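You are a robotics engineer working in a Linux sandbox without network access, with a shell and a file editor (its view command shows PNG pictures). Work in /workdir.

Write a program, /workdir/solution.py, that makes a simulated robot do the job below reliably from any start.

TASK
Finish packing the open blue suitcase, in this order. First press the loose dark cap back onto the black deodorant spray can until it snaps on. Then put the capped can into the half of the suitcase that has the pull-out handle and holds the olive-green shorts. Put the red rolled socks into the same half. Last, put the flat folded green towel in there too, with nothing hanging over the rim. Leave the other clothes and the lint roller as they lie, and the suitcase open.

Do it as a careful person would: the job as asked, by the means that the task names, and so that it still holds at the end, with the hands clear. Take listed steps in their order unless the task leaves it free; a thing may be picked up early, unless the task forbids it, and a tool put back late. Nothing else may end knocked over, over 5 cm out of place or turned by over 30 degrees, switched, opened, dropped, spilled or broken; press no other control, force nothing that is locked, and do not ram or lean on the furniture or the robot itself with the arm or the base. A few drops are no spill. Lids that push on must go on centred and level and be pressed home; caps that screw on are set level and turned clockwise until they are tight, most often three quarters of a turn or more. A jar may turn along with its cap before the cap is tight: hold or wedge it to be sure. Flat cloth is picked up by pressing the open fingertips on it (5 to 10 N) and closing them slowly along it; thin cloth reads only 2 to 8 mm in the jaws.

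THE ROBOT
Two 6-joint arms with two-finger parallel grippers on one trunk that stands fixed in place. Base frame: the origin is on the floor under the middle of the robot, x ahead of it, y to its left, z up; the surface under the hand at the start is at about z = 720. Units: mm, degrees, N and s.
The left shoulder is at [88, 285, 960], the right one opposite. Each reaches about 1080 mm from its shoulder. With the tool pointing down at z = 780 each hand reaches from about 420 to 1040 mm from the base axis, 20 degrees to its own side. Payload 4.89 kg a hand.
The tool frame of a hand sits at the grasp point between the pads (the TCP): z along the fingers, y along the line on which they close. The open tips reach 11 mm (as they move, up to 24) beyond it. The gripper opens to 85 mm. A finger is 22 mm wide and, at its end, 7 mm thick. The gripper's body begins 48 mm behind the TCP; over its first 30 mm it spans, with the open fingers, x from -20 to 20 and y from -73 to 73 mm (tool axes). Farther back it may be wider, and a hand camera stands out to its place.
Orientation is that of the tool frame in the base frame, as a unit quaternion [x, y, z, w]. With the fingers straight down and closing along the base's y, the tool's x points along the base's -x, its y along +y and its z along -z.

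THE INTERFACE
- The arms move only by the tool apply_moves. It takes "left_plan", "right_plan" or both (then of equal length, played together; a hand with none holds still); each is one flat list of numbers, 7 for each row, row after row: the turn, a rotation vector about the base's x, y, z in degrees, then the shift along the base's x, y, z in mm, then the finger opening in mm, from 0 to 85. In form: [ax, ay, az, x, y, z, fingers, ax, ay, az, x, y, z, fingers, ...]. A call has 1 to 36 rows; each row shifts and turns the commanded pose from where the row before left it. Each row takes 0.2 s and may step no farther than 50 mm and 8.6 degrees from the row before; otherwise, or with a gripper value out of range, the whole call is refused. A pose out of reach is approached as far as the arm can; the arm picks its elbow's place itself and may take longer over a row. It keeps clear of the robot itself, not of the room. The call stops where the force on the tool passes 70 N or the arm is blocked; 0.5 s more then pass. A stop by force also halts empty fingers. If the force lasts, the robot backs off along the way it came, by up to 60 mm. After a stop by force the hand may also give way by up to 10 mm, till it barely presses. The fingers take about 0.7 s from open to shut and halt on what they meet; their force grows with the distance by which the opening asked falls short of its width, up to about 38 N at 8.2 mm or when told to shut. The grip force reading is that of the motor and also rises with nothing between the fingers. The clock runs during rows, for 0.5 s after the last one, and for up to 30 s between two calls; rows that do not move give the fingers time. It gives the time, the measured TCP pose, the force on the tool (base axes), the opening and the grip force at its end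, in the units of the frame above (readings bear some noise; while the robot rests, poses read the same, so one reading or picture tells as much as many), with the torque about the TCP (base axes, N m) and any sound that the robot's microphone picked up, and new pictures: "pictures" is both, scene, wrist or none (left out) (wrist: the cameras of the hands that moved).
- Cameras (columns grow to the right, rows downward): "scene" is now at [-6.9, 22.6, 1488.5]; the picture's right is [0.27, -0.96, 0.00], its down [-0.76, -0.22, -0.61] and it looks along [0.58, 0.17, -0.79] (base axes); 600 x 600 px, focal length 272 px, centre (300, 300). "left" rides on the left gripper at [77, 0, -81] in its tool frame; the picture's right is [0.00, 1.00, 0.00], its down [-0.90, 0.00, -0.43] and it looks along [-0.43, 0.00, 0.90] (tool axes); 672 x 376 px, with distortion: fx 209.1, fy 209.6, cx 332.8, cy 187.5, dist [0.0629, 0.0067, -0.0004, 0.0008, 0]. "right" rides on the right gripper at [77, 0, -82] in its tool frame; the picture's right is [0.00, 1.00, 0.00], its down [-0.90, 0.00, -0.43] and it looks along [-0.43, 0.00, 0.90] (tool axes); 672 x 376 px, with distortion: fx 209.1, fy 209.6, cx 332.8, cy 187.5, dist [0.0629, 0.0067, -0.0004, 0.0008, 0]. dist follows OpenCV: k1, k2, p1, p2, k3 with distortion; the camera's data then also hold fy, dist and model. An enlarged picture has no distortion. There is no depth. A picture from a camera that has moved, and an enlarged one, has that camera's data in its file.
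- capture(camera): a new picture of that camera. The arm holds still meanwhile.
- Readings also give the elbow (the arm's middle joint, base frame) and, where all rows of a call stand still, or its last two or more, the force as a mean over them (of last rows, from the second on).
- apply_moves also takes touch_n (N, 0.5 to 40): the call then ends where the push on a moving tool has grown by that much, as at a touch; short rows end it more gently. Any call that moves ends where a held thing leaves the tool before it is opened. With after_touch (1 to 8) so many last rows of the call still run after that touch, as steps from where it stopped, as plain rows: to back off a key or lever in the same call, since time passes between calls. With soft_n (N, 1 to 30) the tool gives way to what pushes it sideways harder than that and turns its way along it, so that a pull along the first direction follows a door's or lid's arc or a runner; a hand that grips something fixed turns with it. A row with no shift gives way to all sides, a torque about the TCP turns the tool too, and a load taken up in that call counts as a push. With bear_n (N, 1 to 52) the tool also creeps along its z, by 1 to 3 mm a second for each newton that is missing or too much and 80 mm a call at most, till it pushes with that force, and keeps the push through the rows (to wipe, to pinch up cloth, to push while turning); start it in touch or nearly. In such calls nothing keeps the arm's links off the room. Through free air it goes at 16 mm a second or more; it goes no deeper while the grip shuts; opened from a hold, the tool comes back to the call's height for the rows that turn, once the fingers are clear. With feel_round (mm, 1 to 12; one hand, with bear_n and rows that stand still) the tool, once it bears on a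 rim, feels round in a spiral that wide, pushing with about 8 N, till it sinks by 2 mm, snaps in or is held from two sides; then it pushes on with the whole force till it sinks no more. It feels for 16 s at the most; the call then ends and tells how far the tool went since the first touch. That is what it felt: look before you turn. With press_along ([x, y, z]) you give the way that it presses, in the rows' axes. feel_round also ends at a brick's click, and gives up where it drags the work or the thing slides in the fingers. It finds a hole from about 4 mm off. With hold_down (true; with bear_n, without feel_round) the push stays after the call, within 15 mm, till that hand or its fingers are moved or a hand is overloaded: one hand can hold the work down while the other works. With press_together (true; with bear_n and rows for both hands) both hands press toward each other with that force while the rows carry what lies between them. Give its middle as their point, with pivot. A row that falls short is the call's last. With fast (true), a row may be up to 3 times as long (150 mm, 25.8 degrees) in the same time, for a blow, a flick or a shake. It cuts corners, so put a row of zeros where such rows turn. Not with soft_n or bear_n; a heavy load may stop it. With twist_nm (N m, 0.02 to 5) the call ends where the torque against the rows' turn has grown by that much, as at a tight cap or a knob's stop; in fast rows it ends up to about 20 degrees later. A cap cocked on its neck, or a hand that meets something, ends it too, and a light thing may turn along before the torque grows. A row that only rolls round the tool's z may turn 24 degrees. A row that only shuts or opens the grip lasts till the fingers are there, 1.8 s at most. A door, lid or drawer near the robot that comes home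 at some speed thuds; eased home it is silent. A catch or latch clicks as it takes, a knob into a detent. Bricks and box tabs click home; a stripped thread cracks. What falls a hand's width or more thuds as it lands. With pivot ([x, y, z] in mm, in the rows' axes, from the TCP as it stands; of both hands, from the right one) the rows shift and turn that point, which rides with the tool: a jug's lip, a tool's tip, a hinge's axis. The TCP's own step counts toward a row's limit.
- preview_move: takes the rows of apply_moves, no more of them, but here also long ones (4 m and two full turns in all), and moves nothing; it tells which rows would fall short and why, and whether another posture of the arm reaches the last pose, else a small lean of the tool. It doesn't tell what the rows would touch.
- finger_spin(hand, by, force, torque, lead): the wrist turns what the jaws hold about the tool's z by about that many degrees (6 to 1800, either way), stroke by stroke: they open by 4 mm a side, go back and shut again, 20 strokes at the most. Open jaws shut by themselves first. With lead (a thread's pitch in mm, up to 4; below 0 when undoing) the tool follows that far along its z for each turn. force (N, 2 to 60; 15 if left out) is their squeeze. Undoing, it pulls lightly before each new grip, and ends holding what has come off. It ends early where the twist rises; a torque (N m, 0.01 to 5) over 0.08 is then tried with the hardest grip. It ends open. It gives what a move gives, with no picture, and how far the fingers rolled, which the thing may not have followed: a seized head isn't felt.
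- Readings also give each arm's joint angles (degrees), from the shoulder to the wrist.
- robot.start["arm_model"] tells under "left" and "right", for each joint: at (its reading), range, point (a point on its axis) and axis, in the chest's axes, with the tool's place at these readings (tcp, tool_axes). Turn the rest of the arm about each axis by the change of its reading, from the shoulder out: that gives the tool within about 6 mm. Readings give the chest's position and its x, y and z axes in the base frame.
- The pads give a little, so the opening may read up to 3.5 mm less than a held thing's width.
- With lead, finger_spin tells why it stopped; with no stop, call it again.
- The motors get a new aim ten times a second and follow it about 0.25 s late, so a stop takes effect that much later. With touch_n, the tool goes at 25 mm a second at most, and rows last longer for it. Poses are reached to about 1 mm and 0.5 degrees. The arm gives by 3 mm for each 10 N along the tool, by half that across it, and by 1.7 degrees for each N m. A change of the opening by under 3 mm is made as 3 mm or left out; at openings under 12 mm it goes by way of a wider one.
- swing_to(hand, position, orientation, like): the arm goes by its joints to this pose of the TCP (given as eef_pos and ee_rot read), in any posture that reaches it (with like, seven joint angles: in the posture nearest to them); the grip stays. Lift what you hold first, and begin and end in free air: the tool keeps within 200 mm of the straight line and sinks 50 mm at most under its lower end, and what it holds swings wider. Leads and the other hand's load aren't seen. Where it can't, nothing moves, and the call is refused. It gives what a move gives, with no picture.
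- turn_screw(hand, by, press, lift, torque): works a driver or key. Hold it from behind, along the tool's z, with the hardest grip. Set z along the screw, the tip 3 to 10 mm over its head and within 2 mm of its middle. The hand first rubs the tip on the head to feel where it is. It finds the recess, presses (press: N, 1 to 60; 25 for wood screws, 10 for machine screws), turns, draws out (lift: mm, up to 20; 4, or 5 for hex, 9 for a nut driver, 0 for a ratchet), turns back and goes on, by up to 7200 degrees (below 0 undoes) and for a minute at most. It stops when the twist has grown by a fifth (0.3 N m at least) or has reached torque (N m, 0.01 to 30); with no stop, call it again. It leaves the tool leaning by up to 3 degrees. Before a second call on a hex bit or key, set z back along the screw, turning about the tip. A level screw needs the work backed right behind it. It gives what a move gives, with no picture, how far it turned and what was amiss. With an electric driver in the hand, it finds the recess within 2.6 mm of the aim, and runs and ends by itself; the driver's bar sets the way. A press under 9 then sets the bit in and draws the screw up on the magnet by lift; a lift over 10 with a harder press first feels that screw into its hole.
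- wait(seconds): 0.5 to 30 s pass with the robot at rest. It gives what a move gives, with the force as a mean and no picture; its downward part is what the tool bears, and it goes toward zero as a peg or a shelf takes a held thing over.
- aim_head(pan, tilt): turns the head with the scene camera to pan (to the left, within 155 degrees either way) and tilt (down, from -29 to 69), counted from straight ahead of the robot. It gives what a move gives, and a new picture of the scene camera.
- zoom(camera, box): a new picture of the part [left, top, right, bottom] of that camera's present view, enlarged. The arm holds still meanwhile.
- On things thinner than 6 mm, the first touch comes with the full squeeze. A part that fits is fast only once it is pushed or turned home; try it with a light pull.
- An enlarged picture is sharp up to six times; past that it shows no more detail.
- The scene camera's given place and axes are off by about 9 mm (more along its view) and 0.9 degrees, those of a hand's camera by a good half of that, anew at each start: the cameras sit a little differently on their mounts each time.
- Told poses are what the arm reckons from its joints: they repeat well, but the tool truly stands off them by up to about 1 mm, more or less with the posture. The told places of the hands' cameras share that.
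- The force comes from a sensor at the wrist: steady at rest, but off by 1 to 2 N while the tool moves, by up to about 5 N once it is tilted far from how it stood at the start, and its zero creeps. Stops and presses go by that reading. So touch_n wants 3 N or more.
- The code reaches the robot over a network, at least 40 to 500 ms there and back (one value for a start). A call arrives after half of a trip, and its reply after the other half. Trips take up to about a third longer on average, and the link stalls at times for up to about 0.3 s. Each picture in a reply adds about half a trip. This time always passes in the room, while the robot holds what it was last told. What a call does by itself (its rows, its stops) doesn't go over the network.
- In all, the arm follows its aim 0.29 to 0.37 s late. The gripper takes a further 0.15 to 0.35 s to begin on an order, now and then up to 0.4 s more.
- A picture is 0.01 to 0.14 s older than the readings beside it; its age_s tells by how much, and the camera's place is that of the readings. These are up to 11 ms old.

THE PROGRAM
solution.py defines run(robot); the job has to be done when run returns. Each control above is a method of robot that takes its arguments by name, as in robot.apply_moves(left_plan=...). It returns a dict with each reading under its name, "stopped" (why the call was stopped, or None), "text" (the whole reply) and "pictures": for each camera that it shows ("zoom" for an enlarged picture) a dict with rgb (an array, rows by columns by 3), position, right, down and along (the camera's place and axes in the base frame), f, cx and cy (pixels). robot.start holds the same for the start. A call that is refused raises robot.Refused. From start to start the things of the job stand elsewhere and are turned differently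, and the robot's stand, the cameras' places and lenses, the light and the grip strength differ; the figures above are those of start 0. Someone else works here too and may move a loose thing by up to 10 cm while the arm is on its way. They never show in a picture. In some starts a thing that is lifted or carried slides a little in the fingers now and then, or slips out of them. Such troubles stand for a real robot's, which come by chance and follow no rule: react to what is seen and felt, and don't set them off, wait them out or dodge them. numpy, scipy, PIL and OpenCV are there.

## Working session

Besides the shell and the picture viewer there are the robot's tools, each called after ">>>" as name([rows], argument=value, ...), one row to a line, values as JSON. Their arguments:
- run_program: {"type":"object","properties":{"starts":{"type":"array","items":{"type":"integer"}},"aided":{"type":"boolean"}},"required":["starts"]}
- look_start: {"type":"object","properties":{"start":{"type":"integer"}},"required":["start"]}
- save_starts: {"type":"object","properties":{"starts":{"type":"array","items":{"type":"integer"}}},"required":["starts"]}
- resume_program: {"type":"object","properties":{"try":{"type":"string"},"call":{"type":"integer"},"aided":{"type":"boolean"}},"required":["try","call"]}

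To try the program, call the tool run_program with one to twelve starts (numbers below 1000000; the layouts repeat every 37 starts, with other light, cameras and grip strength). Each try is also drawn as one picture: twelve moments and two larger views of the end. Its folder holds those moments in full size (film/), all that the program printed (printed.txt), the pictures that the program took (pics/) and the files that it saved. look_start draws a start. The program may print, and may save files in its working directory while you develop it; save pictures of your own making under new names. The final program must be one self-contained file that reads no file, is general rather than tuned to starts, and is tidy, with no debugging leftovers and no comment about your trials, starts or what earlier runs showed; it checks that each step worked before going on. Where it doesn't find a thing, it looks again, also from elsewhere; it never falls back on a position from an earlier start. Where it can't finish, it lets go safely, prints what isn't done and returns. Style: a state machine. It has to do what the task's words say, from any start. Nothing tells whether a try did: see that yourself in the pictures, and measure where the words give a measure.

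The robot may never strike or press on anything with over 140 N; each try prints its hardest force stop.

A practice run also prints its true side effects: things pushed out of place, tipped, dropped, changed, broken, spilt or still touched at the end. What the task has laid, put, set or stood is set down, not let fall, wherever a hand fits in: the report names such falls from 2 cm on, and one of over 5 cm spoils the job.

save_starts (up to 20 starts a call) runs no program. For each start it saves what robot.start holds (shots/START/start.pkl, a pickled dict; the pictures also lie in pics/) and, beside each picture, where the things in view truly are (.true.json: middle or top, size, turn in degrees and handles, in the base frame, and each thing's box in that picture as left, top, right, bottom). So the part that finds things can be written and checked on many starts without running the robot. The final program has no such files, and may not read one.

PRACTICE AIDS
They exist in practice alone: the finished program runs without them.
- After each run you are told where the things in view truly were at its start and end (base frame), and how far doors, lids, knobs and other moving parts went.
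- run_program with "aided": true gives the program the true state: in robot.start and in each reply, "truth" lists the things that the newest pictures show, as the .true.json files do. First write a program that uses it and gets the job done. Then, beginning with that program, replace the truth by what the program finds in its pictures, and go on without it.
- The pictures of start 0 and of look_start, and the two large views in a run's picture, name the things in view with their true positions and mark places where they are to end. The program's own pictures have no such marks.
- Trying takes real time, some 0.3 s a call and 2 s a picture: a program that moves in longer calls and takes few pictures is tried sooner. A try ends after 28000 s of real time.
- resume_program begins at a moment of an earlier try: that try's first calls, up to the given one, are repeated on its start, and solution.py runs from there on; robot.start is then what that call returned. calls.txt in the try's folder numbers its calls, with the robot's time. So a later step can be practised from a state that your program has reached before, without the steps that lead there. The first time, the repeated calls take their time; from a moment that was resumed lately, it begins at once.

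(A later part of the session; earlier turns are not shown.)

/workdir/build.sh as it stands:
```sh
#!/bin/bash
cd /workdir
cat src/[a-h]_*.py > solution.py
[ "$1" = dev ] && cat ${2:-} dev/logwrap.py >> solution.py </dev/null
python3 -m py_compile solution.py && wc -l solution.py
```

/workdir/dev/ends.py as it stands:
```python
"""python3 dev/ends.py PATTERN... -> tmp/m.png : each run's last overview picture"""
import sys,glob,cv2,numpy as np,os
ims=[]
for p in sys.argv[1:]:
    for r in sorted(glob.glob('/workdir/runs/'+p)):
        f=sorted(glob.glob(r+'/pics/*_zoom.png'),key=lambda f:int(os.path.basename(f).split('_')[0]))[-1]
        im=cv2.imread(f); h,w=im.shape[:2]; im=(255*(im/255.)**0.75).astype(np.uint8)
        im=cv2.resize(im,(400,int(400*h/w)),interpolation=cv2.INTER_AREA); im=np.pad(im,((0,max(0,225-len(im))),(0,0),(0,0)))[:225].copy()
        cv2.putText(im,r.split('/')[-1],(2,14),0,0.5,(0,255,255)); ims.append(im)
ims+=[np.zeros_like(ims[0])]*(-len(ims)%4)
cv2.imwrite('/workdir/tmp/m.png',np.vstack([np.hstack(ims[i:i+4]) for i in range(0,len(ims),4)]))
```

>>> run_program(starts=[1031,69,143,1030,68,1029], aided=true)

```text
start 1031: the program ran to its end; ended at 253 s after 114 calls; force stops 0; side effects: none; picture: runs/027_start1031/film.png
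truly, at the start (base frame, mm): deodorant can middle [388.0, 127.0, 797.0], turned 1.0 degrees; suitcase middle [612.0, -134.0, 780.0], turned -90.0 degrees; clean rolled socks middle [800.0, 120.0, 748.0]; folded towel middle [452.0, 650.0, 725.0], its own corners [[557.0, 802.0, 723.0], [549.0, 799.0, 729.0], [550.0, 501.0, 728.0], [553.0, 503.0, 723.0]], 53% lying open; olive shorts middle [431.0, -106.0, 770.0], its own corners (two of the hem, then the upper outer ends) [[358.0, 11.0, 792.0], [358.0, -207.0, 756.0], [516.0, -184.0, 747.0], [473.0, 26.0, 747.0]], the middle of its top edge [474.0, -105.0, 747.0], 27% lying open; suitcase pull handle middle [507.0, -148.0, 734.0], slid to 0.0 (shut 0.0, open 400.0); dirt-bike t-shirt middle [639.0, 327.0, 726.0], its own corners (two of the hem, then the upper outer ends) [[329.0, 272.0, 731.0], [328.0, 269.0, 727.0], [828.0, 295.0, 725.0], [808.0, 422.0, 732.0]], the middle of its top edge [908.0, 374.0, 722.0], 51% lying open; grey lint roller roll middle [632.0, 213.0, 748.0], turned to -0.7 degrees (shut 0.0, open 360.0); baggage label middle [628.0, 68.0, 816.0], its own corners [[597.0, 67.0, 794.0], [668.0, 69.0, 798.0], [637.0, 68.0, 829.0], [614.0, 67.0, 835.0]], 24% lying open; lint roller middle [555.0, 208.0, 745.0], turned -86.0 degrees; pull handle release button middle [325.0, -148.0, 734.0], slid to -0.0 (shut 0.0, open 4.0); lid middle [450.0, 110.0, 741.0], turned -90.0 degrees
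truly, at the end (base frame, mm): deodorant can middle [785.0, -168.0, 770.0], turned 180.0 degrees; suitcase middle [612.0, -134.0, 780.0], turned -90.0 degrees; clean rolled socks middle [789.0, -21.0, 774.0]; folded towel middle [643.0, -131.0, 756.0], its own corners [[724.0, -7.0, 771.0], [714.0, 4.0, 763.0], [752.0, -262.0, 749.0], [725.0, -208.0, 749.0]], 46% lying open; lock-side suitcase hook middle [455.0, -760.0, 815.0], turned to 90.0 degrees (shut 0.0, open 90.0); suitcase lid middle [612.0, -553.0, 750.0], turned to 180.0 degrees (shut 0.0, open 180.0)
truly, parts that move: suitcase pull handle slides from 0 (shut) to 400 (open) mm: 0 at the start, 0 to 0 on the way, 0 at the end; grey lint roller roll turns from 0 (shut) to 360 (open) degrees: -0.7 at the start, -0.7 to -0.7 on the way, -0.7 at the end; pull handle release button slides from 0 (shut) to 4 (open) mm: -0 at the start, -0 to -0 on the way, -0 at the end; suitcase lid turns from 0 (shut) to 180 (open) degrees: 180 at the start, 180 to 180 on the way, 180 at the end; first lock dial turns from 0 (shut) to 324 (open) degrees: 144 at the start, 144 to 144 on the way, 144 at the end; second lock dial turns from 0 (shut) to 324 (open) degrees: 72 at the start, 72 to 72 on the way, 72 at the end; third lock dial turns from 0 (shut) to 324 (open) degrees: 252 at the start, 252 to 252 on the way, 252 at the end; back left castor turns from 0 (shut) to 360 (open) degrees: 2.2 at the start, 2.2 to 2.3 on the way, 2.3 at the end
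end inspect t 252.8 calls 115 cpu 13

start 69: the program ran to its end; ended at 259 s after 114 calls; force stops 0; side effects: none; picture: runs/027_start69/film.png
truly, at the start (base frame, mm): deodorant can middle [388.0, 127.0, 797.0], turned 1.0 degrees; suitcase middle [611.0, -134.0, 780.0], turned -90.0 degrees; clean rolled socks middle [800.0, 120.0, 748.0]; folded towel middle [452.0, 650.0, 725.0], its own corners [[557.0, 801.0, 723.0], [549.0, 799.0, 729.0], [550.0, 501.0, 728.0], [553.0, 503.0, 723.0]], 53% lying open; suitcase pull handle middle [507.0, -148.0, 734.0], slid to 0.0 (shut 0.0, open 400.0); lint roller middle [555.0, 208.0, 745.0], turned -86.0 degrees; olive shorts middle [431.0, -106.0, 770.0], its own corners (two of the hem, then the upper outer ends) [[358.0, 11.0, 792.0], [358.0, -207.0, 756.0], [516.0, -184.0, 747.0], [473.0, 26.0, 747.0]], the middle of its top edge [474.0, -105.0, 747.0], 27% lying open; grey lint roller roll middle [632.0, 213.0, 748.0], turned to -0.7 degrees (shut 0.0, open 360.0); dirt-bike t-shirt middle [639.0, 327.0, 726.0], its own corners (two of the hem, then the upper outer ends) [[329.0, 272.0, 731.0], [328.0, 269.0, 727.0], [828.0, 295.0, 725.0], [808.0, 421.0, 732.0]], the middle of its top edge [908.0, 373.0, 722.0], 51% lying open; baggage label middle [628.0, 67.0, 816.0], its own corners [[597.0, 66.0, 794.0], [668.0, 69.0, 798.0], [637.0, 67.0, 829.0], [614.0, 67.0, 835.0]], 24% lying open; lid middle [450.0, 110.0, 741.0], turned -90.0 degrees; third lock dial middle [457.0, 52.0, 782.0], turned to 252.0 degrees (shut 0.0, open 324.0); second lock dial middle [443.0, 52.0, 782.0], turned to 72.0 degrees (shut 0.0, open 324.0); first lock dial middle [428.0, 52.0, 782.0], turned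 to 144.0 degrees (shut 0.0, open 324.0)
truly, at the end (base frame, mm): deodorant can middle [789.0, -160.0, 770.0], turned 180.0 degrees; suitcase middle [611.0, -134.0, 780.0], turned -90.0 degrees; clean rolled socks middle [794.0, -18.0, 774.0]; folded towel middle [628.0, -127.0, 760.0], its own corners [[735.0, -58.0, 752.0], [698.0, -42.0, 749.0], [732.0, -239.0, 749.0], [651.0, -194.0, 749.0]], 39% lying open; lock-side suitcase hook middle [455.0, -760.0, 815.0], turned to 90.0 degrees (shut 0.0, open 90.0); suitcase lid middle [612.0, -553.0, 750.0], turned to 180.0 degrees (shut 0.0, open 180.0)
truly, parts that move: suitcase pull handle slides from 0 (shut) to 400 (open) mm: 0 at the start, 0 to 0 on the way, 0 at the end; grey lint roller roll turns from 0 (shut) to 360 (open) degrees: -0.7 at the start, -0.7 to -0.7 on the way, -0.7 at the end; third lock dial turns from 0 (shut) to 324 (open) degrees: 252 at the start, 252 to 252 on the way, 252 at the end; second lock dial turns from 0 (shut) to 324 (open) degrees: 72 at the start, 72 to 72 on the way, 72 at the end; first lock dial turns from 0 (shut) to 324 (open) degrees: 144 at the start, 144 to 144 on the way, 144 at the end; suitcase lid turns from 0 (shut) to 180 (open) degrees: 180 at the start, 180 to 180 on the way, 180 at the end; pull handle release button slides from 0 (shut) to 4 (open) mm: -0 at the start, -0 to -0 on the way, -0 at the end; lid inner wheel turns from 0 (shut) to 360 (open) degrees: 0 at the start, 0 to 0 on the way, 0 at the end
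end inspect t 259.2 calls 115 cpu 13

start 143: the program ran to its end; ended at 296 s after 115 calls; force stops 0; side effects: none; picture: runs/027_start143/film.png
truly, at the start (base frame, mm): deodorant can middle [388.0, 127.0, 797.0], turned 1.0 degrees; suitcase middle [611.0, -134.0, 780.0], turned -90.0 degrees; clean rolled socks middle [800.0, 120.0, 748.0]; folded towel middle [452.0, 650.0, 725.0], its own corners [[557.0, 801.0, 723.0], [549.0, 799.0, 729.0], [550.0, 501.0, 728.0], [553.0, 503.0, 723.0]], 53% lying open; dirt-bike t-shirt middle [639.0, 327.0, 726.0], its own corners (two of the hem, then the upper outer ends) [[329.0, 272.0, 731.0], [328.0, 269.0, 727.0], [828.0, 295.0, 725.0], [808.0, 421.0, 732.0]], the middle of its top edge [908.0, 373.0, 722.0], 51% lying open; lint roller middle [555.0, 208.0, 745.0], turned -86.0 degrees; grey lint roller roll middle [632.0, 213.0, 748.0], turned to -0.7 degrees (shut 0.0, open 360.0); olive shorts middle [431.0, -106.0, 770.0], its own corners (two of the hem, then the upper outer ends) [[358.0, 11.0, 792.0], [358.0, -207.0, 756.0], [516.0, -184.0, 747.0], [473.0, 26.0, 747.0]], the middle of its top edge [474.0, -105.0, 747.0], 27% lying open; suitcase pull handle middle [507.0, -148.0, 734.0], slid to 0.0 (shut 0.0, open 400.0); baggage label middle [628.0, 67.0, 816.0], its own corners [[597.0, 66.0, 794.0], [668.0, 69.0, 798.0], [637.0, 67.0, 829.0], [614.0, 67.0, 835.0]], 24% lying open; third lock dial middle [457.0, 52.0, 782.0], turned to 252.0 degrees (shut 0.0, open 324.0); lid middle [450.0, 110.0, 741.0], turned -90.0 degrees; second lock dial middle [443.0, 52.0, 782.0], turned to 72.0 degrees (shut 0.0, open 324.0); first lock dial middle [428.0, 52.0, 782.0], turned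 to 144.0 degrees (shut 0.0, open 324.0); pull handle release button middle [325.0, -148.0, 734.0], slid to -0.0 (shut 0.0, open 4.0)
truly, at the end (base frame, mm): deodorant can middle [791.0, -162.0, 770.0], turned 180.0 degrees; suitcase middle [611.0, -134.0, 780.0], turned -90.0 degrees; clean rolled socks middle [795.0, -20.0, 774.0]; folded towel middle [626.0, -133.0, 760.0], its own corners [[727.0, -76.0, 749.0], [667.0, -45.0, 749.0], [714.0, -178.0, 749.0], [625.0, -193.0, 749.0]], 38% lying open; lock-side suitcase hook middle [455.0, -760.0, 815.0], turned to 90.0 degrees (shut 0.0, open 90.0); suitcase lid middle [612.0, -553.0, 750.0], turned to 180.0 degrees (shut 0.0, open 180.0)
truly, parts that move: grey lint roller roll turns from 0 (shut) to 360 (open) degrees: -0.7 at the start, -0.7 to -0.7 on the way, -0.7 at the end; suitcase pull handle slides from 0 (shut) to 400 (open) mm: 0 at the start, 0 to 0 on the way, 0 at the end; third lock dial turns from 0 (shut) to 324 (open) degrees: 252 at the start, 252 to 252 on the way, 252 at the end; second lock dial turns from 0 (shut) to 324 (open) degrees: 72 at the start, 72 to 72 on the way, 72 at the end; first lock dial turns from 0 (shut) to 324 (open) degrees: 144 at the start, 144 to 144 on the way, 144 at the end; pull handle release button slides from 0 (shut) to 4 (open) mm: -0 at the start, -0 to -0 on the way, -0 at the end; suitcase lid turns from 0 (shut) to 180 (open) degrees: 180 at the start, 180 to 180 on the way, 180 at the end; back left castor turns from 0 (shut) to 360 (open) degrees: 2.2 at the start, 2.2 to 2.3 on the way, 2.3 at the end
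end inspect t 296.1 calls 116 cpu 13

start 1030: the program ran to its end; ended at 292 s after 114 calls; force stops 0; side effects: none; picture: runs/027_start1030/film.png
truly, at the start (base frame, mm): deodorant can middle [335.0, 171.0, 797.0], turned 15.0 degrees; suitcase middle [561.0, -84.0, 780.0], turned -90.0 degrees; clean rolled socks middle [750.0, 170.0, 748.0]; folded towel middle [402.0, 700.0, 725.0], its own corners [[507.0, 851.0, 723.0], [499.0, 849.0, 729.0], [500.0, 551.0, 728.0], [503.0, 553.0, 723.0]], 53% lying open; baggage label middle [578.0, 117.0, 816.0], its own corners [[547.0, 116.0, 794.0], [618.0, 119.0, 798.0], [587.0, 117.0, 829.0], [564.0, 117.0, 835.0]], 24% lying open; suitcase pull handle middle [457.0, -98.0, 734.0], slid to 0.0 (shut 0.0, open 400.0); olive shorts middle [381.0, -56.0, 770.0], its own corners (two of the hem, then the upper outer ends) [[308.0, 61.0, 792.0], [308.0, -157.0, 756.0], [466.0, -134.0, 747.0], [423.0, 76.0, 747.0]], the middle of its top edge [424.0, -55.0, 747.0], 27% lying open; lint roller middle [506.0, 258.0, 745.0], turned -86.0 degrees; grey lint roller roll middle [582.0, 263.0, 748.0], turned to -0.7 degrees (shut 0.0, open 360.0); lid middle [400.0, 160.0, 741.0], turned -90.0 degrees
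truly, at the end (base frame, mm): deodorant can middle [736.0, -129.0, 770.0], turned 180.0 degrees; suitcase middle [561.0, -84.0, 780.0], turned -90.0 degrees; clean rolled socks middle [742.0, 35.0, 774.0]; folded towel middle [601.0, -81.0, 757.0], its own corners [[660.0, 55.0, 749.0], [676.0, 69.0, 749.0], [708.0, -180.0, 807.0], [664.0, -142.0, 749.0]], 46% lying open; lock-side suitcase hook middle [405.0, -710.0, 815.0], turned to 90.0 degrees (shut 0.0, open 90.0); suitcase lid middle [562.0, -503.0, 750.0], turned to 180.0 degrees (shut 0.0, open 180.0); wheel-side suitcase hook middle [760.0, -710.0, 815.0], turned to 90.0 degrees (shut 0.0, open 90.0)
truly, parts that move: suitcase pull handle slides from 0 (shut) to 400 (open) mm: 0 at the start, 0 to 0 on the way, 0 at the end; grey lint roller roll turns from 0 (shut) to 360 (open) degrees: -0.7 at the start, -0.7 to -0.7 on the way, -0.7 at the end; suitcase lid turns from 0 (shut) to 180 (open) degrees: 180 at the start, 180 to 180 on the way, 180 at the end; pull handle release button slides from 0 (shut) to 4 (open) mm: -0 at the start, -0 to -0 on the way, -0 at the end; first lock dial turns from 0 (shut) to 324 (open) degrees: 144 at the start, 144 to 144 on the way, 144 at the end; second lock dial turns from 0 (shut) to 324 (open) degrees: 72 at the start, 72 to 72 on the way, 72 at the end; third lock dial turns from 0 (shut) to 324 (open) degrees: 252 at the start, 252 to 252 on the way, 252 at the end; back left wheel turns from 0 (shut) to 360 (open) degrees: -0 at the start, -0 to -0 on the way, -0 at the end
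end inspect t 291.5 calls 115 cpu 14

start 68: the program ran to its end; ended at 253 s after 112 calls; force stops 0; side effects: none; picture: runs/027_start68/film.png
truly, at the start (base frame, mm): deodorant can middle [335.0, 171.0, 797.0], turned 15.0 degrees; suitcase middle [562.0, -84.0, 780.0], turned -90.0 degrees; clean rolled socks middle [750.0, 170.0, 748.0]; folded towel middle [402.0, 700.0, 725.0], its own corners [[507.0, 852.0, 723.0], [499.0, 849.0, 729.0], [500.0, 551.0, 728.0], [503.0, 553.0, 723.0]], 53% lying open; olive shorts middle [381.0, -56.0, 770.0], its own corners (two of the hem, then the upper outer ends) [[308.0, 61.0, 792.0], [308.0, -157.0, 756.0], [466.0, -134.0, 747.0], [423.0, 76.0, 747.0]], the middle of its top edge [424.0, -55.0, 747.0], 27% lying open; suitcase pull handle middle [457.0, -98.0, 734.0], slid to 0.0 (shut 0.0, open 400.0); baggage label middle [578.0, 118.0, 816.0], its own corners [[547.0, 117.0, 794.0], [618.0, 119.0, 798.0], [587.0, 118.0, 829.0], [564.0, 117.0, 835.0]], 24% lying open; grey lint roller roll middle [582.0, 263.0, 748.0], turned to -0.7 degrees (shut 0.0, open 360.0); lint roller middle [505.0, 258.0, 745.0], turned -86.0 degrees; dirt-bike t-shirt middle [589.0, 377.0, 726.0], its own corners (two of the hem, then the upper outer ends) [[279.0, 322.0, 731.0], [278.0, 319.0, 727.0], [778.0, 345.0, 725.0], [758.0, 472.0, 732.0]], the middle of its top edge [858.0, 424.0, 722.0], 51% lying open; third lock dial middle [407.0, 102.0, 782.0], turned to 252.0 degrees (shut 0.0, open 324.0); second lock dial middle [392.0, 102.0, 782.0], turned to 72.0 degrees (shut 0.0, open 324.0); first lock dial middle [378.0, 102.0, 782.0], turned to 144.0 degrees (shut 0.0, open 324.0)
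truly, at the end (base frame, mm): deodorant can middle [728.0, -115.0, 770.0], turned 180.0 degrees; suitcase middle [562.0, -84.0, 780.0], turned -90.0 degrees; clean rolled socks middle [740.0, 26.0, 774.0]; folded towel middle [578.0, -85.0, 760.0], its own corners [[629.0, -63.0, 749.0], [687.0, 39.0, 749.0], [709.0, -191.0, 749.0], [548.0, -131.0, 749.0]], 41% lying open; lock-side suitcase hook middle [405.0, -710.0, 815.0], turned to 90.0 degrees (shut 0.0, open 90.0); suitcase lid middle [562.0, -503.0, 750.0], turned to 180.0 degrees (shut 0.0, open 180.0); wheel-side suitcase hook middle [760.0, -710.0, 815.0], turned to 90.0 degrees (shut 0.0, open 90.0)
truly, parts that move: suitcase pull handle slides from 0 (shut) to 400 (open) mm: 0 at the start, 0 to 0 on the way, 0 at the end; grey lint roller roll turns from 0 (shut) to 360 (open) degrees: -0.7 at the start, -0.7 to -0.7 on the way, -0.7 at the end; third lock dial turns from 0 (shut) to 324 (open) degrees: 252 at the start, 252 to 252 on the way, 252 at the end; second lock dial turns from 0 (shut) to 324 (open) degrees: 72 at the start, 72 to 72 on the way, 72 at the end; first lock dial turns from 0 (shut) to 324 (open) degrees: 144 at the start, 144 to 144 on the way, 144 at the end; suitcase lid turns from 0 (shut) to 180 (open) degrees: 180 at the start, 180 to 180 on the way, 180 at the end; pull handle release button slides from 0 (shut) to 4 (open) mm: -0 at the start, -0 to -0 on the way, -0 at the end; back right wheel turns from 0 (shut) to 360 (open) degrees: 0 at the start, 0 to 0 on the way, 0 at the end
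end inspect t 253.2 calls 113 cpu 13

start 1029: the program ran to its end; ended at 234 s after 104 calls; force stops 0; side effects: none; picture: runs/027_start1029/film.png
truly, at the start (base frame, mm): deodorant can middle [326.0, 187.0, 797.0], turned -122.0 degrees; suitcase middle [561.0, -84.0, 780.0], turned -90.0 degrees; clean rolled socks middle [750.0, 170.0, 748.0]; folded towel middle [402.0, 700.0, 725.0], its own corners [[507.0, 851.0, 723.0], [499.0, 849.0, 729.0], [500.0, 551.0, 728.0], [503.0, 553.0, 723.0]], 53% lying open; baggage label middle [578.0, 117.0, 816.0], its own corners [[547.0, 116.0, 794.0], [618.0, 119.0, 798.0], [587.0, 117.0, 829.0], [564.0, 117.0, 835.0]], 24% lying open; dirt-bike t-shirt middle [589.0, 377.0, 726.0], its own corners (two of the hem, then the upper outer ends) [[279.0, 322.0, 731.0], [278.0, 319.0, 727.0], [778.0, 345.0, 725.0], [758.0, 472.0, 732.0]], the middle of its top edge [858.0, 423.0, 722.0], 51% lying open; olive shorts middle [381.0, -56.0, 770.0], its own corners (two of the hem, then the upper outer ends) [[308.0, 61.0, 792.0], [308.0, -157.0, 756.0], [466.0, -134.0, 747.0], [423.0, 76.0, 747.0]], the middle of its top edge [424.0, -55.0, 747.0], 27% lying open; grey lint roller roll middle [582.0, 263.0, 748.0], turned to -0.7 degrees (shut 0.0, open 360.0); suitcase pull handle middle [457.0, -98.0, 734.0], slid to 0.0 (shut 0.0, open 400.0); flower-print t-shirt middle [766.0, 710.0, 739.0], its own corners (two of the hem, then the upper outer ends) [[791.0, 747.0, 727.0], [638.0, 786.0, 761.0], [675.0, 667.0, 742.0], [923.0, 737.0, 732.0]], the middle of its top edge [910.0, 647.0, 722.0], 22% lying open; lint roller middle [506.0, 258.0, 745.0], turned -86.0 degrees; lid middle [400.0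, 160.0, 741.0], turned -90.0 degrees
truly, at the end (base frame, mm): deodorant can middle [737.0, -111.0, 770.0], turned 0.0 degrees; suitcase middle [561.0, -84.0, 780.0], turned -90.0 degrees; clean rolled socks middle [742.0, 31.0, 774.0]; folded towel middle [592.0, -81.0, 754.0], its own corners [[683.0, 46.0, 749.0], [690.0, 66.0, 749.0], [688.0, -211.0, 749.0], [696.0, -195.0, 749.0]], 50% lying open; lock-side suitcase hook middle [405.0, -710.0, 815.0], turned to 90.0 degrees (shut 0.0, open 90.0); suitcase lid middle [562.0, -503.0, 750.0], turned to 180.0 degrees (shut 0.0, open 180.0); wheel-side suitcase hook middle [760.0, -710.0, 815.0], turned to 90.0 degrees (shut 0.0, open 90.0)
truly, parts that move: grey lint roller roll turns from 0 (shut) to 360 (open) degrees: -0.7 at the start, -0.7 to -0.7 on the way, -0.7 at the end; suitcase pull handle slides from 0 (shut) to 400 (open) mm: 0 at the start, 0 to 0 on the way, 0 at the end; suitcase lid turns from 0 (shut) to 180 (open) degrees: 180 at the start, 180 to 180 on the way, 180 at the end; pull handle release button slides from 0 (shut) to 4 (open) mm: -0 at the start, -0 to -0 on the way, -0 at the end; first lock dial turns from 0 (shut) to 324 (open) degrees: 144 at the start, 144 to 144 on the way, 144 at the end; second lock dial turns from 0 (shut) to 324 (open) degrees: 72 at the start, 72 to 72 on the way, 72 at the end; third lock dial turns from 0 (shut) to 324 (open) degrees: 252 at the start, 252 to 252 on the way, 252 at the end; back left castor turns from 0 (shut) to 360 (open) degrees: 2.2 at the start, 2.2 to 2.3 on the way, 2.3 at the end
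end inspect t 233.7 calls 105 cpu 11
```

```bash
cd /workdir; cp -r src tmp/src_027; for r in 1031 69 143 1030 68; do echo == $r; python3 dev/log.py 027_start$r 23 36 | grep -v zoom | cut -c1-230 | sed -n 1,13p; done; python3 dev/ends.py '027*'
```

```text
== 1031
     > best 0.80 0.40 ; spot cap left cap [450.8, 108.4, 741.5] up err [0.8, -1.6, 0.5]
23 39.3 size_up  [451.4,62.4,967.7] Fz 0.0 w 85.3  can[388,127,797]t0 cap[450,110,741]t0
     > best 0.89 ; spot cap left cap [450.7, 108.8, 741.5] up err [0.7, -1.2, 0.5] ; plan left o62.0 sl0.0 room -0 z [0.0, 0.0, -1.0] goal [451.0, 109.0, 742.0] ; plan left o0.0 sl0.0 room 9 z [0.0, 0.0, -1.0] goal [447.0, 103.0, 
25 42.3 take_cap  [451.3,62.4,967.8] Fz 0.4 w 0.0  can[388,127,797]t0 cap[450,110,741]t0
26 49.3 take_cap  [448.8,101.6,821.0] Fz -0.1 w 0.0  can[388,127,797]t0 cap[450,110,741]t0
27 52.2 take_cap touch=3.5 [448.0,102.1,787.5] Fz 0.3 w 0.0 stopped in row 11 (left h can[388,127,797]t0 cap[450,110,741]t0
28 55.2 take_cap bear_=5.0 [469.1,139.1,787.4] Fz 1.8 w 0.0  can[388,127,797]t0 cap[469,140,741]t0
29 56.4 take_cap  [469.1,138.9,826.2] Fz -0.8 w 0.0  can[388,127,797]t0 cap[469,140,741]t0
30 58.0 take_cap  [427.5,147.5,966.3] Fz -0.4 w 85.3  can[388,127,797]t0 cap[469,140,741]t0
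     > best 0.87 0.47 ; spot cap left cap [470.1, 139.9, 741.5] up err [1.1, -0.1, 0.5]
32 59.5 take_cap  [446.1,178.8,967.4] Fz -0.3 w 85.3  can[388,127,797]t0 cap[469,140,741]t0
     > best 0.95 0.23 ; spot cap left cap [470.5, 138.8, 741.5] up err [1.5, -1.2, 0.5] ; plan left o62.0 sl0.0 room 12 z [0.0, 0.0, -1.0] goal [471.0, 139.0, 742.0]
34 65.1 take_cap  [470.3,139.0,930.6] Fz -0.6 w 62.4  can[388,127,797]t0 cap[469,140,741]t0
== 69
     > best 0.82 0.41 ; spot cap left cap [451.8, 109.6, 741.5] up err [1.8, -0.4, 0.5]
23 39.5 size_up  [451.0,65.2,967.2] Fz -0.7 w 85.3  can[388,127,797]t0 cap[450,110,741]t0
     > best 0.88 ; spot cap left cap [451.5, 110.6, 741.5] up err [1.5, 0.6, 0.5] ; plan left o62.0 sl0.0 room -0 z [0.0, 0.0, -1.0] goal [451.0, 111.0, 742.0] ; plan left o0.0 sl0.0 room 9 z [0.0, 0.0, -1.0] goal [448.0, 105.0, 7
25 42.0 take_cap  [450.9,65.4,967.1] Fz -0.5 w 0.0  can[388,127,797]t0 cap[450,110,741]t0
26 49.1 take_cap  [448.1,103.7,822.6] Fz -0.1 w 0.0  can[388,127,797]t0 cap[450,110,741]t0
27 52.1 take_cap touch=3.5 [447.7,104.8,787.0] Fz 0.5 w 0.0 stopped in row 12 (left h can[388,127,797]t0 cap[450,110,741]t0
28 55.0 take_cap bear_=5.0 [468.9,141.4,786.9] Fz 1.0 w 0.0  can[388,127,797]t0 cap[471,142,741]t0
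29 56.2 take_cap  [468.8,141.4,825.8] Fz -1.0 w 0.0  can[388,127,797]t0 cap[471,142,741]t0
30 58.1 take_cap  [429.3,150.2,966.9] Fz -0.3 w 85.3  can[388,127,797]t0 cap[471,142,741]t0
     > best 0.85 0.45 ; spot cap left cap [471.6, 143.2, 741.5] up err [0.6, 1.2, 0.5]
32 59.5 take_cap  [449.4,182.0,967.0] Fz -0.4 w 85.3  can[388,127,797]t0 cap[471,142,741]t0
     > best 0.94 0.36 ; spot cap left cap [471.6, 142.9, 741.5] up err [0.6, 0.9, 0.5] ; plan left o62.0 sl0.0 room 14 z [0.0, 0.0, -1.0] goal [472.0, 143.0, 742.0]
34 65.2 take_cap  [471.1,142.2,930.6] Fz 0.3 w 62.4  can[388,127,797]t0 cap[471,142,741]t0
== 143
     > best 0.80 0.38 ; spot cap left cap [452.3, 108.1, 741.5] up err [2.3, -1.9, 0.5]
23 46.3 size_up  [453.7,62.7,966.3] Fz -0.5 w 85.1  can[388,127,797]t0 cap[450,110,741]t0
     > best 0.81 ; spot cap left cap [451.6, 110.4, 741.5] up err [1.6, 0.4, 0.5] ; plan left o62.0 sl0.0 room -0 z [0.0, 0.0, -1.0] goal [452.0, 110.0, 742.0] ; plan left o0.0 sl0.0 room 10 z [0.0, 0.0, -1.0] goal [448.0, 104.0, 
25 50.0 take_cap  [453.5,62.6,966.2] Fz -0.4 w 0.0  can[388,127,797]t0 cap[450,110,741]t0
26 57.3 take_cap  [447.4,104.9,822.4] Fz 0.4 w 0.0  can[388,127,797]t0 cap[450,110,741]t0
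27 60.6 take_cap touch=3.5 [448.3,105.0,786.9] Fz 6.0 w 0.0 stopped in row 12 (left h can[388,127,797]t0 cap[450,110,741]t0
28 63.9 take_cap bear_=5.0 [469.4,141.2,787.1] Fz 4.8 w 0.0  can[388,127,797]t0 cap[470,141,741]t0
29 65.5 take_cap  [469.6,141.4,825.5] Fz -0.7 w 0.0  can[388,127,797]t0 cap[470,141,741]t0
30 67.7 take_cap  [418.6,141.3,967.3] Fz 0.1 w 84.8  can[388,127,797]t0 cap[470,141,741]t0
     > best 0.81 0.47 ; spot cap left cap [470.9, 141.7, 741.5] up err [0.9, 0.7, 0.5]
32 69.9 take_cap  [437.8,173.6,966.5] Fz -0.3 w 84.8  can[388,127,797]t0 cap[470,141,741]t0
     > best 0.92 0.23 ; spot cap left cap [471.3, 140.5, 741.5] up err [1.3, -0.5, 0.5] ; plan left o62.0 sl0.0 room 13 z [0.0, 0.0, -1.0] goal [471.0, 141.0, 742.0]
34 76.8 take_cap  [471.2,139.9,930.8] Fz 0.7 w 61.9  can[388,127,797]t0 cap[470,141,741]t0
== 1030
     > best 0.79 0.42 ; spot cap left cap [399.8, 161.8, 741.5] up err [-0.2, 1.8, 0.5]
23 48.2 size_up  [399.5,113.8,968.1] Fz 0.0 w 85.2  can[335,171,797]t0 cap[400,160,741]t0
     > best 0.87 ; spot cap left cap [399.8, 162.0, 741.5] up err [-0.2, 2.0, 0.5] ; plan left o62.0 sl0.0 room 1 z [0.0, 0.0, -1.0] goal [400.0, 162.0, 742.0] ; plan left o0.0 sl0.0 room 9 z [0.0, 0.0, -1.0] goal [396.0, 156.0, 7
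25 51.7 take_cap  [399.2,113.9,968.1] Fz -0.2 w 0.0  can[335,171,797]t0 cap[400,160,741]t0
26 54.6 take_cap  [395.9,155.8,821.9] Fz -0.5 w 0.0  can[335,171,797]t0 cap[400,160,741]t0
27 57.8 take_cap touch=3.5 [395.7,155.6,786.7] Fz 3.2 w 0.0 stopped in row 11 (left h can[335,171,797]t0 cap[400,160,741]t0
28 61.1 take_cap bear_=5.0 [416.5,192.3,786.5] Fz 6.1 w 0.0  can[335,171,797]t0 cap[420,191,741]t0
29 62.6 take_cap  [416.0,192.5,825.1] Fz -0.1 w 0.0  can[335,171,797]t0 cap[420,191,741]t0
30 64.7 take_cap  [423.4,119.3,968.5] Fz 0.3 w 84.8  can[335,171,797]t0 cap[420,191,741]t0
     > best 0.90 0.32 ; spot cap left cap [419.3, 194.1, 741.5] up err [-0.7, 3.1, 0.5]
32 67.0 take_cap  [442.0,152.5,967.9] Fz 0.2 w 84.8  can[335,171,797]t0 cap[420,191,741]t0
     > best 0.92 0.25 ; spot cap left cap [419.6, 194.0, 741.5] up err [-0.4, 3.0, 0.5] ; plan left o62.0 sl0.0 room 16 z [0.0, 0.0, -1.0] goal [420.0, 194.0, 742.0]
34 70.3 take_cap  [419.0,194.5,930.0] Fz 0.1 w 62.0  can[335,171,797]t0 cap[420,191,741]t0
== 68
     > best 0.83 0.43 ; spot cap left cap [399.8, 156.9, 741.5] up err [-0.2, -3.1, 0.5]
23 38.0 size_up  [401.4,108.9,968.1] Fz -0.2 w 85.2  can[335,171,797]t0 cap[400,160,741]t0
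     > best 0.88 ; spot cap left cap [399.7, 157.6, 741.5] up err [-0.3, -2.4, 0.5] ; plan left o62.0 sl0.0 room 2 z [0.0, 0.0, -1.0] goal [400.0, 158.0, 742.0] ; plan left o0.0 sl0.0 room 9 z [0.0, 0.0, -1.0] goal [396.0, 152.0, 
25 41.4 take_cap  [401.4,108.9,967.8] Fz 0.4 w 0.0  can[335,171,797]t0 cap[400,160,741]t0
26 48.5 take_cap  [395.8,150.6,821.1] Fz 0.5 w 0.0  can[335,171,797]t0 cap[400,160,741]t0
27 51.4 take_cap touch=3.5 [396.4,151.8,787.1] Fz 2.0 w 0.0 stopped in row 11 (left h can[335,171,797]t0 cap[400,160,741]t0
28 54.4 take_cap bear_=5.0 [416.9,188.7,787.0] Fz 7.1 w 0.0  can[335,171,797]t0 cap[419,192,741]t0
29 55.6 take_cap  [416.7,188.1,825.5] Fz 0.3 w 0.0  can[335,171,797]t0 cap[420,192,741]t0
30 57.4 take_cap  [365.0,190.0,967.0] Fz 0.1 w 85.2  can[335,171,797]t0 cap[420,192,741]t0
     > best 0.83 0.46 ; spot cap left cap [418.1, 191.3, 741.5] up err [-1.9, -0.7, 0.5]
32 59.0 take_cap  [383.7,224.5,966.9] Fz -0.4 w 85.2  can[335,171,797]t0 cap[420,192,741]t0
     > best 0.91 0.23 ; spot cap left cap [418.7, 190.2, 741.5] up err [-1.3, -1.8, 0.5] ; plan left o62.0 sl0.0 room 14 z [0.0, 0.0, -1.0] goal [419.0, 190.0, 742.0]
34 65.2 take_cap  [419.6,188.2,931.4] Fz 0.5 w 62.4  can[335,171,797]t0 cap[420,192,741]t0
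```

View /workdir/tmp/m.png

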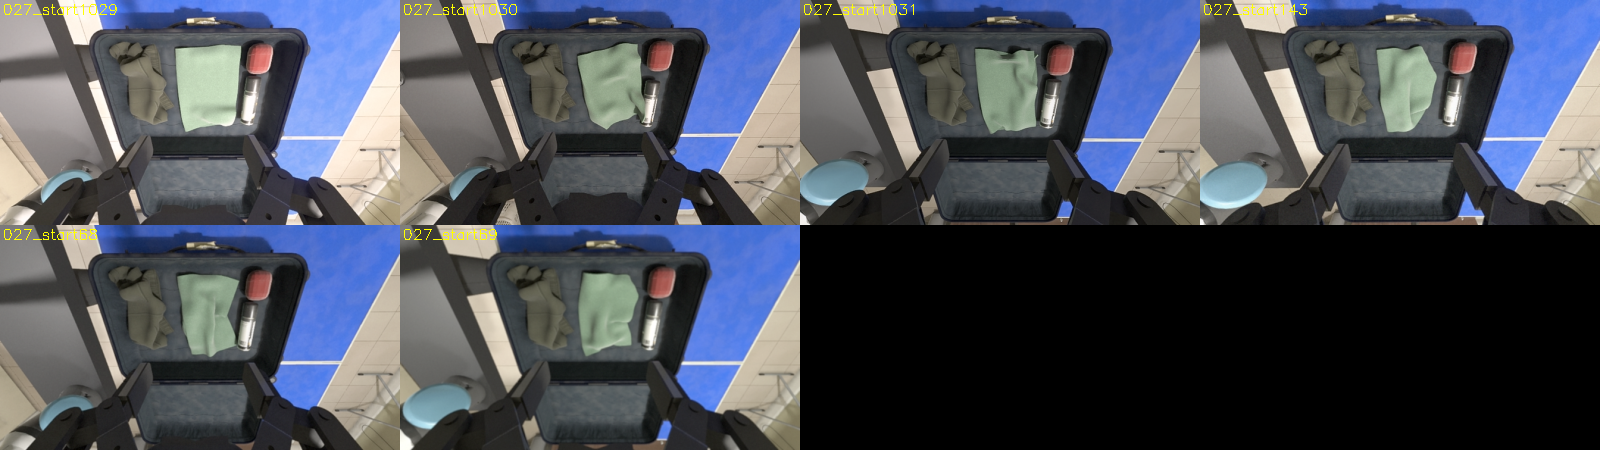

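```bash
cd /workdir; ./build.sh; tail -5 solution.py; python3 -m pyflakes solution.py 2>&1 | head; grep -n -i -E "start ?[0-9]|trial|debug|TODO|truth|open\(" solution.py; md5sum solution.py
```

```text
1449 solution.py
        return State.DONE


def run(robot):
    Job(robot).run()
python3.13: No module named pyflakes
86a4c40d8b169dd94710bf4e6b5890c7  solution.py
```

>>> run_program(starts=[1035,1036,1037,1038,1039,1040,1041,1042,1043,1044,1067,1068])

```text
start 1035: the program ran to its end; ended at 252 s after 105 calls; force stops 0; side effects: none; picture: runs/028_start1035/film.png
truly, at the start (base frame, mm): deodorant can middle [244.0, 122.0, 797.0], turned -85.0 degrees; suitcase middle [511.0, -134.0, 780.0], turned -90.0 degrees; clean rolled socks middle [700.0, 120.0, 748.0]; folded towel middle [352.0, 650.0, 725.0], its own corners [[457.0, 801.0, 723.0], [449.0, 799.0, 729.0], [450.0, 501.0, 728.0], [453.0, 503.0, 723.0]], 53% lying open; baggage label middle [528.0, 67.0, 816.0], its own corners [[497.0, 66.0, 794.0], [568.0, 69.0, 798.0], [537.0, 67.0, 829.0], [514.0, 67.0, 835.0]], 24% lying open; suitcase pull handle middle [407.0, -148.0, 734.0], slid to 0.0 (shut 0.0, open 400.0); olive shorts middle [331.0, -106.0, 770.0], its own corners (two of the hem, then the upper outer ends) [[258.0, 11.0, 792.0], [258.0, -207.0, 756.0], [416.0, -184.0, 747.0], [373.0, 26.0, 747.0]], the middle of its top edge [374.0, -105.0, 747.0], 27% lying open; back right wheel middle [822.0, -295.0, 754.0], turned to 0.0 degrees (shut 0.0, open 360.0); grey lint roller roll middle [532.0, 213.0, 748.0], turned to -0.7 degrees (shut 0.0, open 360.0); lint roller middle [455.0, 208.0, 745.0], turned -86.0 degrees; dirt-bike t-shirt middle [539.0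, 327.0, 726.0], its own corners (two of the hem, then the upper outer ends) [[229.0, 272.0, 731.0], [228.0, 269.0, 727.0], [728.0, 295.0, 725.0], [708.0, 422.0, 732.0]], the middle of its top edge [808.0, 373.0, 722.0], 51% lying open; back left castor middle [802.0, 11.0, 754.0], turned to 2.2 degrees (shut 0.0, open 360.0); lid inner wheel middle [822.0, -405.0, 754.0], turned to 0.0 degrees (shut 0.0, open 360.0); back left wheel middle [822.0, 1.0, 754.0], turned to -0.0 degrees (shut 0.0, open 360.0)
truly, at the end (base frame, mm): deodorant can middle [681.0, -164.0, 770.0], turned -180.0 degrees; suitcase middle [511.0, -134.0, 780.0], turned -90.0 degrees; clean rolled socks middle [692.0, -22.0, 774.0]; folded towel middle [524.0, -132.0, 761.0], its own corners [[603.0, -90.0, 749.0], [643.0, -10.0, 749.0], [599.0, -190.0, 749.0], [489.0, -167.0, 748.0]], 38% lying open; lock-side suitcase hook middle [355.0, -760.0, 815.0], turned to 90.0 degrees (shut 0.0, open 90.0); suitcase lid middle [512.0, -553.0, 750.0], turned to 180.0 degrees (shut 0.0, open 180.0); wheel-side suitcase hook middle [710.0, -760.0, 815.0], turned to 90.0 degrees (shut 0.0, open 90.0)
truly, parts that move: suitcase pull handle slides from 0 (shut) to 400 (open) mm: 0 at the start, 0 to 0 on the way, 0 at the end; back right wheel turns from 0 (shut) to 360 (open) degrees: 0 at the start, 0 to 0 on the way, 0 at the end; grey lint roller roll turns from 0 (shut) to 360 (open) degrees: -0.7 at the start, -0.7 to -0.7 on the way, -0.7 at the end; back left castor turns from 0 (shut) to 360 (open) degrees: 2.2 at the start, 2.2 to 2.3 on the way, 2.3 at the end; lid inner wheel turns from 0 (shut) to 360 (open) degrees: 0 at the start, 0 to 0 on the way, 0 at the end; back left wheel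 turns from 0 (shut) to 360 (open) degrees: -0 at the start, -0 to -0 on the way, -0 at the end; suitcase lid turns from 0 (shut) to 180 (open) degrees: 180 at the start, 180 to 180 on the way, 180 at the end; pull handle release button slides from 0 (shut) to 4 (open) mm: -0 at the start, -0 to -0 on the way, -0 at the end

start 1036: the program ran to its end; ended at 304 s after 120 calls; force stops 0; side effects: none; picture: runs/028_start1036/film.png
truly, at the start (base frame, mm): deodorant can middle [242.0, 136.0, 797.0], turned -142.0 degrees; suitcase middle [512.0, -134.0, 780.0], turned -90.0 degrees; clean rolled socks middle [700.0, 120.0, 748.0]; folded towel middle [352.0, 650.0, 725.0], its own corners [[457.0, 802.0, 723.0], [449.0, 799.0, 729.0], [450.0, 501.0, 728.0], [453.0, 503.0, 723.0]], 53% lying open; baggage label middle [528.0, 68.0, 816.0], its own corners [[497.0, 67.0, 794.0], [568.0, 69.0, 798.0], [537.0, 68.0, 829.0], [514.0, 67.0, 835.0]], 24% lying open; olive shorts middle [331.0, -106.0, 770.0], its own corners (two of the hem, then the upper outer ends) [[258.0, 11.0, 792.0], [258.0, -207.0, 756.0], [416.0, -184.0, 747.0], [373.0, 26.0, 747.0]], the middle of its top edge [374.0, -105.0, 747.0], 27% lying open; suitcase pull handle middle [407.0, -148.0, 734.0], slid to 0.0 (shut 0.0, open 400.0); dirt-bike t-shirt middle [539.0, 327.0, 726.0], its own corners (two of the hem, then the upper outer ends) [[229.0, 272.0, 731.0], [228.0, 269.0, 727.0], [728.0, 295.0, 725.0], [708.0, 422.0, 732.0]], the middle of its top edge [808.0, 374.0, 722.0], 51% lying open
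truly, at the end (base frame, mm): deodorant can middle [688.0, -160.0, 770.0], turned 180.0 degrees; suitcase middle [512.0, -134.0, 780.0], turned -90.0 degrees; clean rolled socks middle [693.0, -14.0, 774.0]; folded towel middle [550.0, -125.0, 755.0], its own corners [[633.0, -9.0, 749.0], [630.0, 21.0, 749.0], [651.0, -264.0, 758.0], [619.0, -168.0, 749.0]], 45% lying open; lock-side suitcase hook middle [355.0, -760.0, 815.0], turned to 90.0 degrees (shut 0.0, open 90.0); suitcase lid middle [512.0, -553.0, 750.0], turned to 180.0 degrees (shut 0.0, open 180.0); wheel-side suitcase hook middle [710.0, -760.0, 815.0], turned to 90.0 degrees (shut 0.0, open 90.0)
truly, parts that move: suitcase pull handle slides from 0 (shut) to 400 (open) mm: 0 at the start, 0 to 0 on the way, 0 at the end; suitcase lid turns from 0 (shut) to 180 (open) degrees: 180 at the start, 180 to 180 on the way, 180 at the end; pull handle release button slides from 0 (shut) to 4 (open) mm: -0 at the start, -0 to -0 on the way, -0 at the end; grey lint roller roll turns from 0 (shut) to 360 (open) degrees: -0.7 at the start, -0.7 to -0.7 on the way, -0.7 at the end; first lock dial turns from 0 (shut) to 324 (open) degrees: 144 at the start, 144 to 144 on the way, 144 at the end; second lock dial turns from 0 (shut) to 324 (open) degrees: 72 at the start, 72 to 72 on the way, 72 at the end; third lock dial turns from 0 (shut) to 324 (open) degrees: 252 at the start, 252 to 252 on the way, 252 at the end; back left castor turns from 0 (shut) to 360 (open) degrees: 2.2 at the start, 2.2 to 2.5 on the way, 2.5 at the end
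PACK_CAN: the can slipped out of the fingers

start 1037: the program ran to its end; ended at 236 s after 102 calls; force stops 0; side effects: none; picture: runs/028_start1037/film.png
truly, at the start (base frame, mm): deodorant can middle [332.0, 85.0, 797.0], turned -23.0 degrees; suitcase middle [561.0, -184.0, 780.0], turned -90.0 degrees; clean rolled socks middle [750.0, 70.0, 748.0]; folded towel middle [402.0, 600.0, 725.0], its own corners [[507.0, 751.0, 723.0], [499.0, 749.0, 729.0], [500.0, 451.0, 728.0], [503.0, 453.0, 723.0]], 53% lying open; baggage label middle [578.0, 17.0, 816.0], its own corners [[547.0, 16.0, 794.0], [618.0, 19.0, 798.0], [587.0, 17.0, 829.0], [564.0, 17.0, 835.0]], 24% lying open; olive shorts middle [381.0, -156.0, 770.0], its own corners (two of the hem, then the upper outer ends) [[308.0, -39.0, 792.0], [308.0, -257.0, 756.0], [466.0, -234.0, 747.0], [423.0, -24.0, 747.0]], the middle of its top edge [424.0, -155.0, 747.0], 27% lying open; suitcase pull handle middle [457.0, -198.0, 734.0], slid to 0.0 (shut 0.0, open 400.0); third lock dial middle [407.0, 2.0, 782.0], turned to 252.0 degrees (shut 0.0, open 324.0); second lock dial middle [392.0, 2.0, 782.0], turned to 72.0 degrees (shut 0.0, open 324.0); grey lint roller roll middle [582.0, 163.0, 748.0], turned to -0.7 degrees (shut 0.0, open 360.0); lid middle [400.0, 60.0, 741.0], turned -90.0 degrees; pull handle release button middle [275.0, -198.0, 734.0], slid to -0.0 (shut 0.0, open 4.0); lint roller middle [505.0, 158.0, 745.0], turned -86.0 degrees; dirt-bike t-shirt middle [589.0, 277.0, 726.0], its own corners (two of the hem, then the upper outer ends) [[279.0, 222.0, 731.0], [278.0, 219.0, 727.0], [778.0, 245.0, 725.0], [758.0, 372.0, 732.0]], the middle of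 its top edge [858.0, 323.0, 722.0], 51% lying open
truly, at the end (base frame, mm): deodorant can middle [732.0, -210.0, 770.0], turned -180.0 degrees; suitcase middle [561.0, -184.0, 780.0], turned -90.0 degrees; clean rolled socks middle [741.0, -70.0, 774.0]; folded towel middle [612.0, -181.0, 759.0], its own corners [[650.0, -20.0, 749.0], [675.0, -27.0, 760.0], [712.0, -276.0, 753.0], [701.0, -275.0, 749.0]], 40% lying open; lock-side suitcase hook middle [405.0, -810.0, 815.0], turned to 90.0 degrees (shut 0.0, open 90.0); suitcase lid middle [562.0, -603.0, 750.0], turned to 180.0 degrees (shut 0.0, open 180.0)
truly, parts that move: suitcase pull handle slides from 0 (shut) to 400 (open) mm: 0 at the start, 0 to 0 on the way, 0 at the end; third lock dial turns from 0 (shut) to 324 (open) degrees: 252 at the start, 252 to 252 on the way, 252 at the end; second lock dial turns from 0 (shut) to 324 (open) degrees: 72 at the start, 72 to 72 on the way, 72 at the end; grey lint roller roll turns from 0 (shut) to 360 (open) degrees: -0.7 at the start, -0.7 to -0.7 on the way, -0.7 at the end; pull handle release button slides from 0 (shut) to 4 (open) mm: -0 at the start, -0 to -0 on the way, -0 at the end; suitcase lid turns from 0 (shut) to 180 (open) degrees: 180 at the start, 180 to 180 on the way, 180 at the end; first lock dial turns from 0 (shut) to 324 (open) degrees: 144 at the start, 144 to 144 on the way, 144 at the end; back left castor turns from 0 (shut) to 360 (open) degrees: 2.2 at the start, 2.2 to 2.5 on the way, 2.5 at the end

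start 1038: the program ran to its end; ended at 238 s after 106 calls; force stops 0; side effects: none; picture: runs/028_start1038/film.png
truly, at the start (base frame, mm): deodorant can middle [329.0, 92.0, 797.0], turned 165.0 degrees; suitcase middle [611.0, -184.0, 780.0], turned -90.0 degrees; clean rolled socks middle [800.0, 70.0, 748.0]; folded towel middle [452.0, 600.0, 725.0], its own corners [[557.0, 751.0, 723.0], [549.0, 749.0, 729.0], [550.0, 451.0, 728.0], [553.0, 453.0, 723.0]], 53% lying open; suitcase pull handle middle [507.0, -198.0, 734.0], slid to 0.0 (shut 0.0, open 400.0); baggage label middle [628.0, 17.0, 816.0], its own corners [[597.0, 16.0, 794.0], [668.0, 19.0, 798.0], [637.0, 17.0, 829.0], [614.0, 17.0, 835.0]], 24% lying open; lint roller middle [555.0, 158.0, 745.0], turned -86.0 degrees; grey lint roller roll middle [632.0, 163.0, 748.0], turned to -0.7 degrees (shut 0.0, open 360.0); olive shorts middle [431.0, -156.0, 770.0], its own corners (two of the hem, then the upper outer ends) [[358.0, -39.0, 792.0], [358.0, -257.0, 756.0], [516.0, -234.0, 747.0], [473.0, -24.0, 747.0]], the middle of its top edge [474.0, -155.0, 747.0], 27% lying open; lid middle [450.0, 60.0, 741.0], turned -90.0 degrees; dirt-bike t-shirt middle [639.0, 277.0, 726.0], its own corners (two of the hem, then the upper outer ends) [[329.0, 222.0, 731.0], [328.0, 219.0, 727.0], [828.0, 245.0, 725.0], [808.0, 371.0, 732.0]], the middle of its top edge [908.0, 323.0, 722.0], 51% lying open; lid inner wheel middle [922.0, -455.0, 754.0], turned to 0.0 degrees (shut 0.0, open 360.0); suitcase lid middle [612.0, -603.0, 750.0], turned to 180.0 degrees (shut 0.0, open 180.0)
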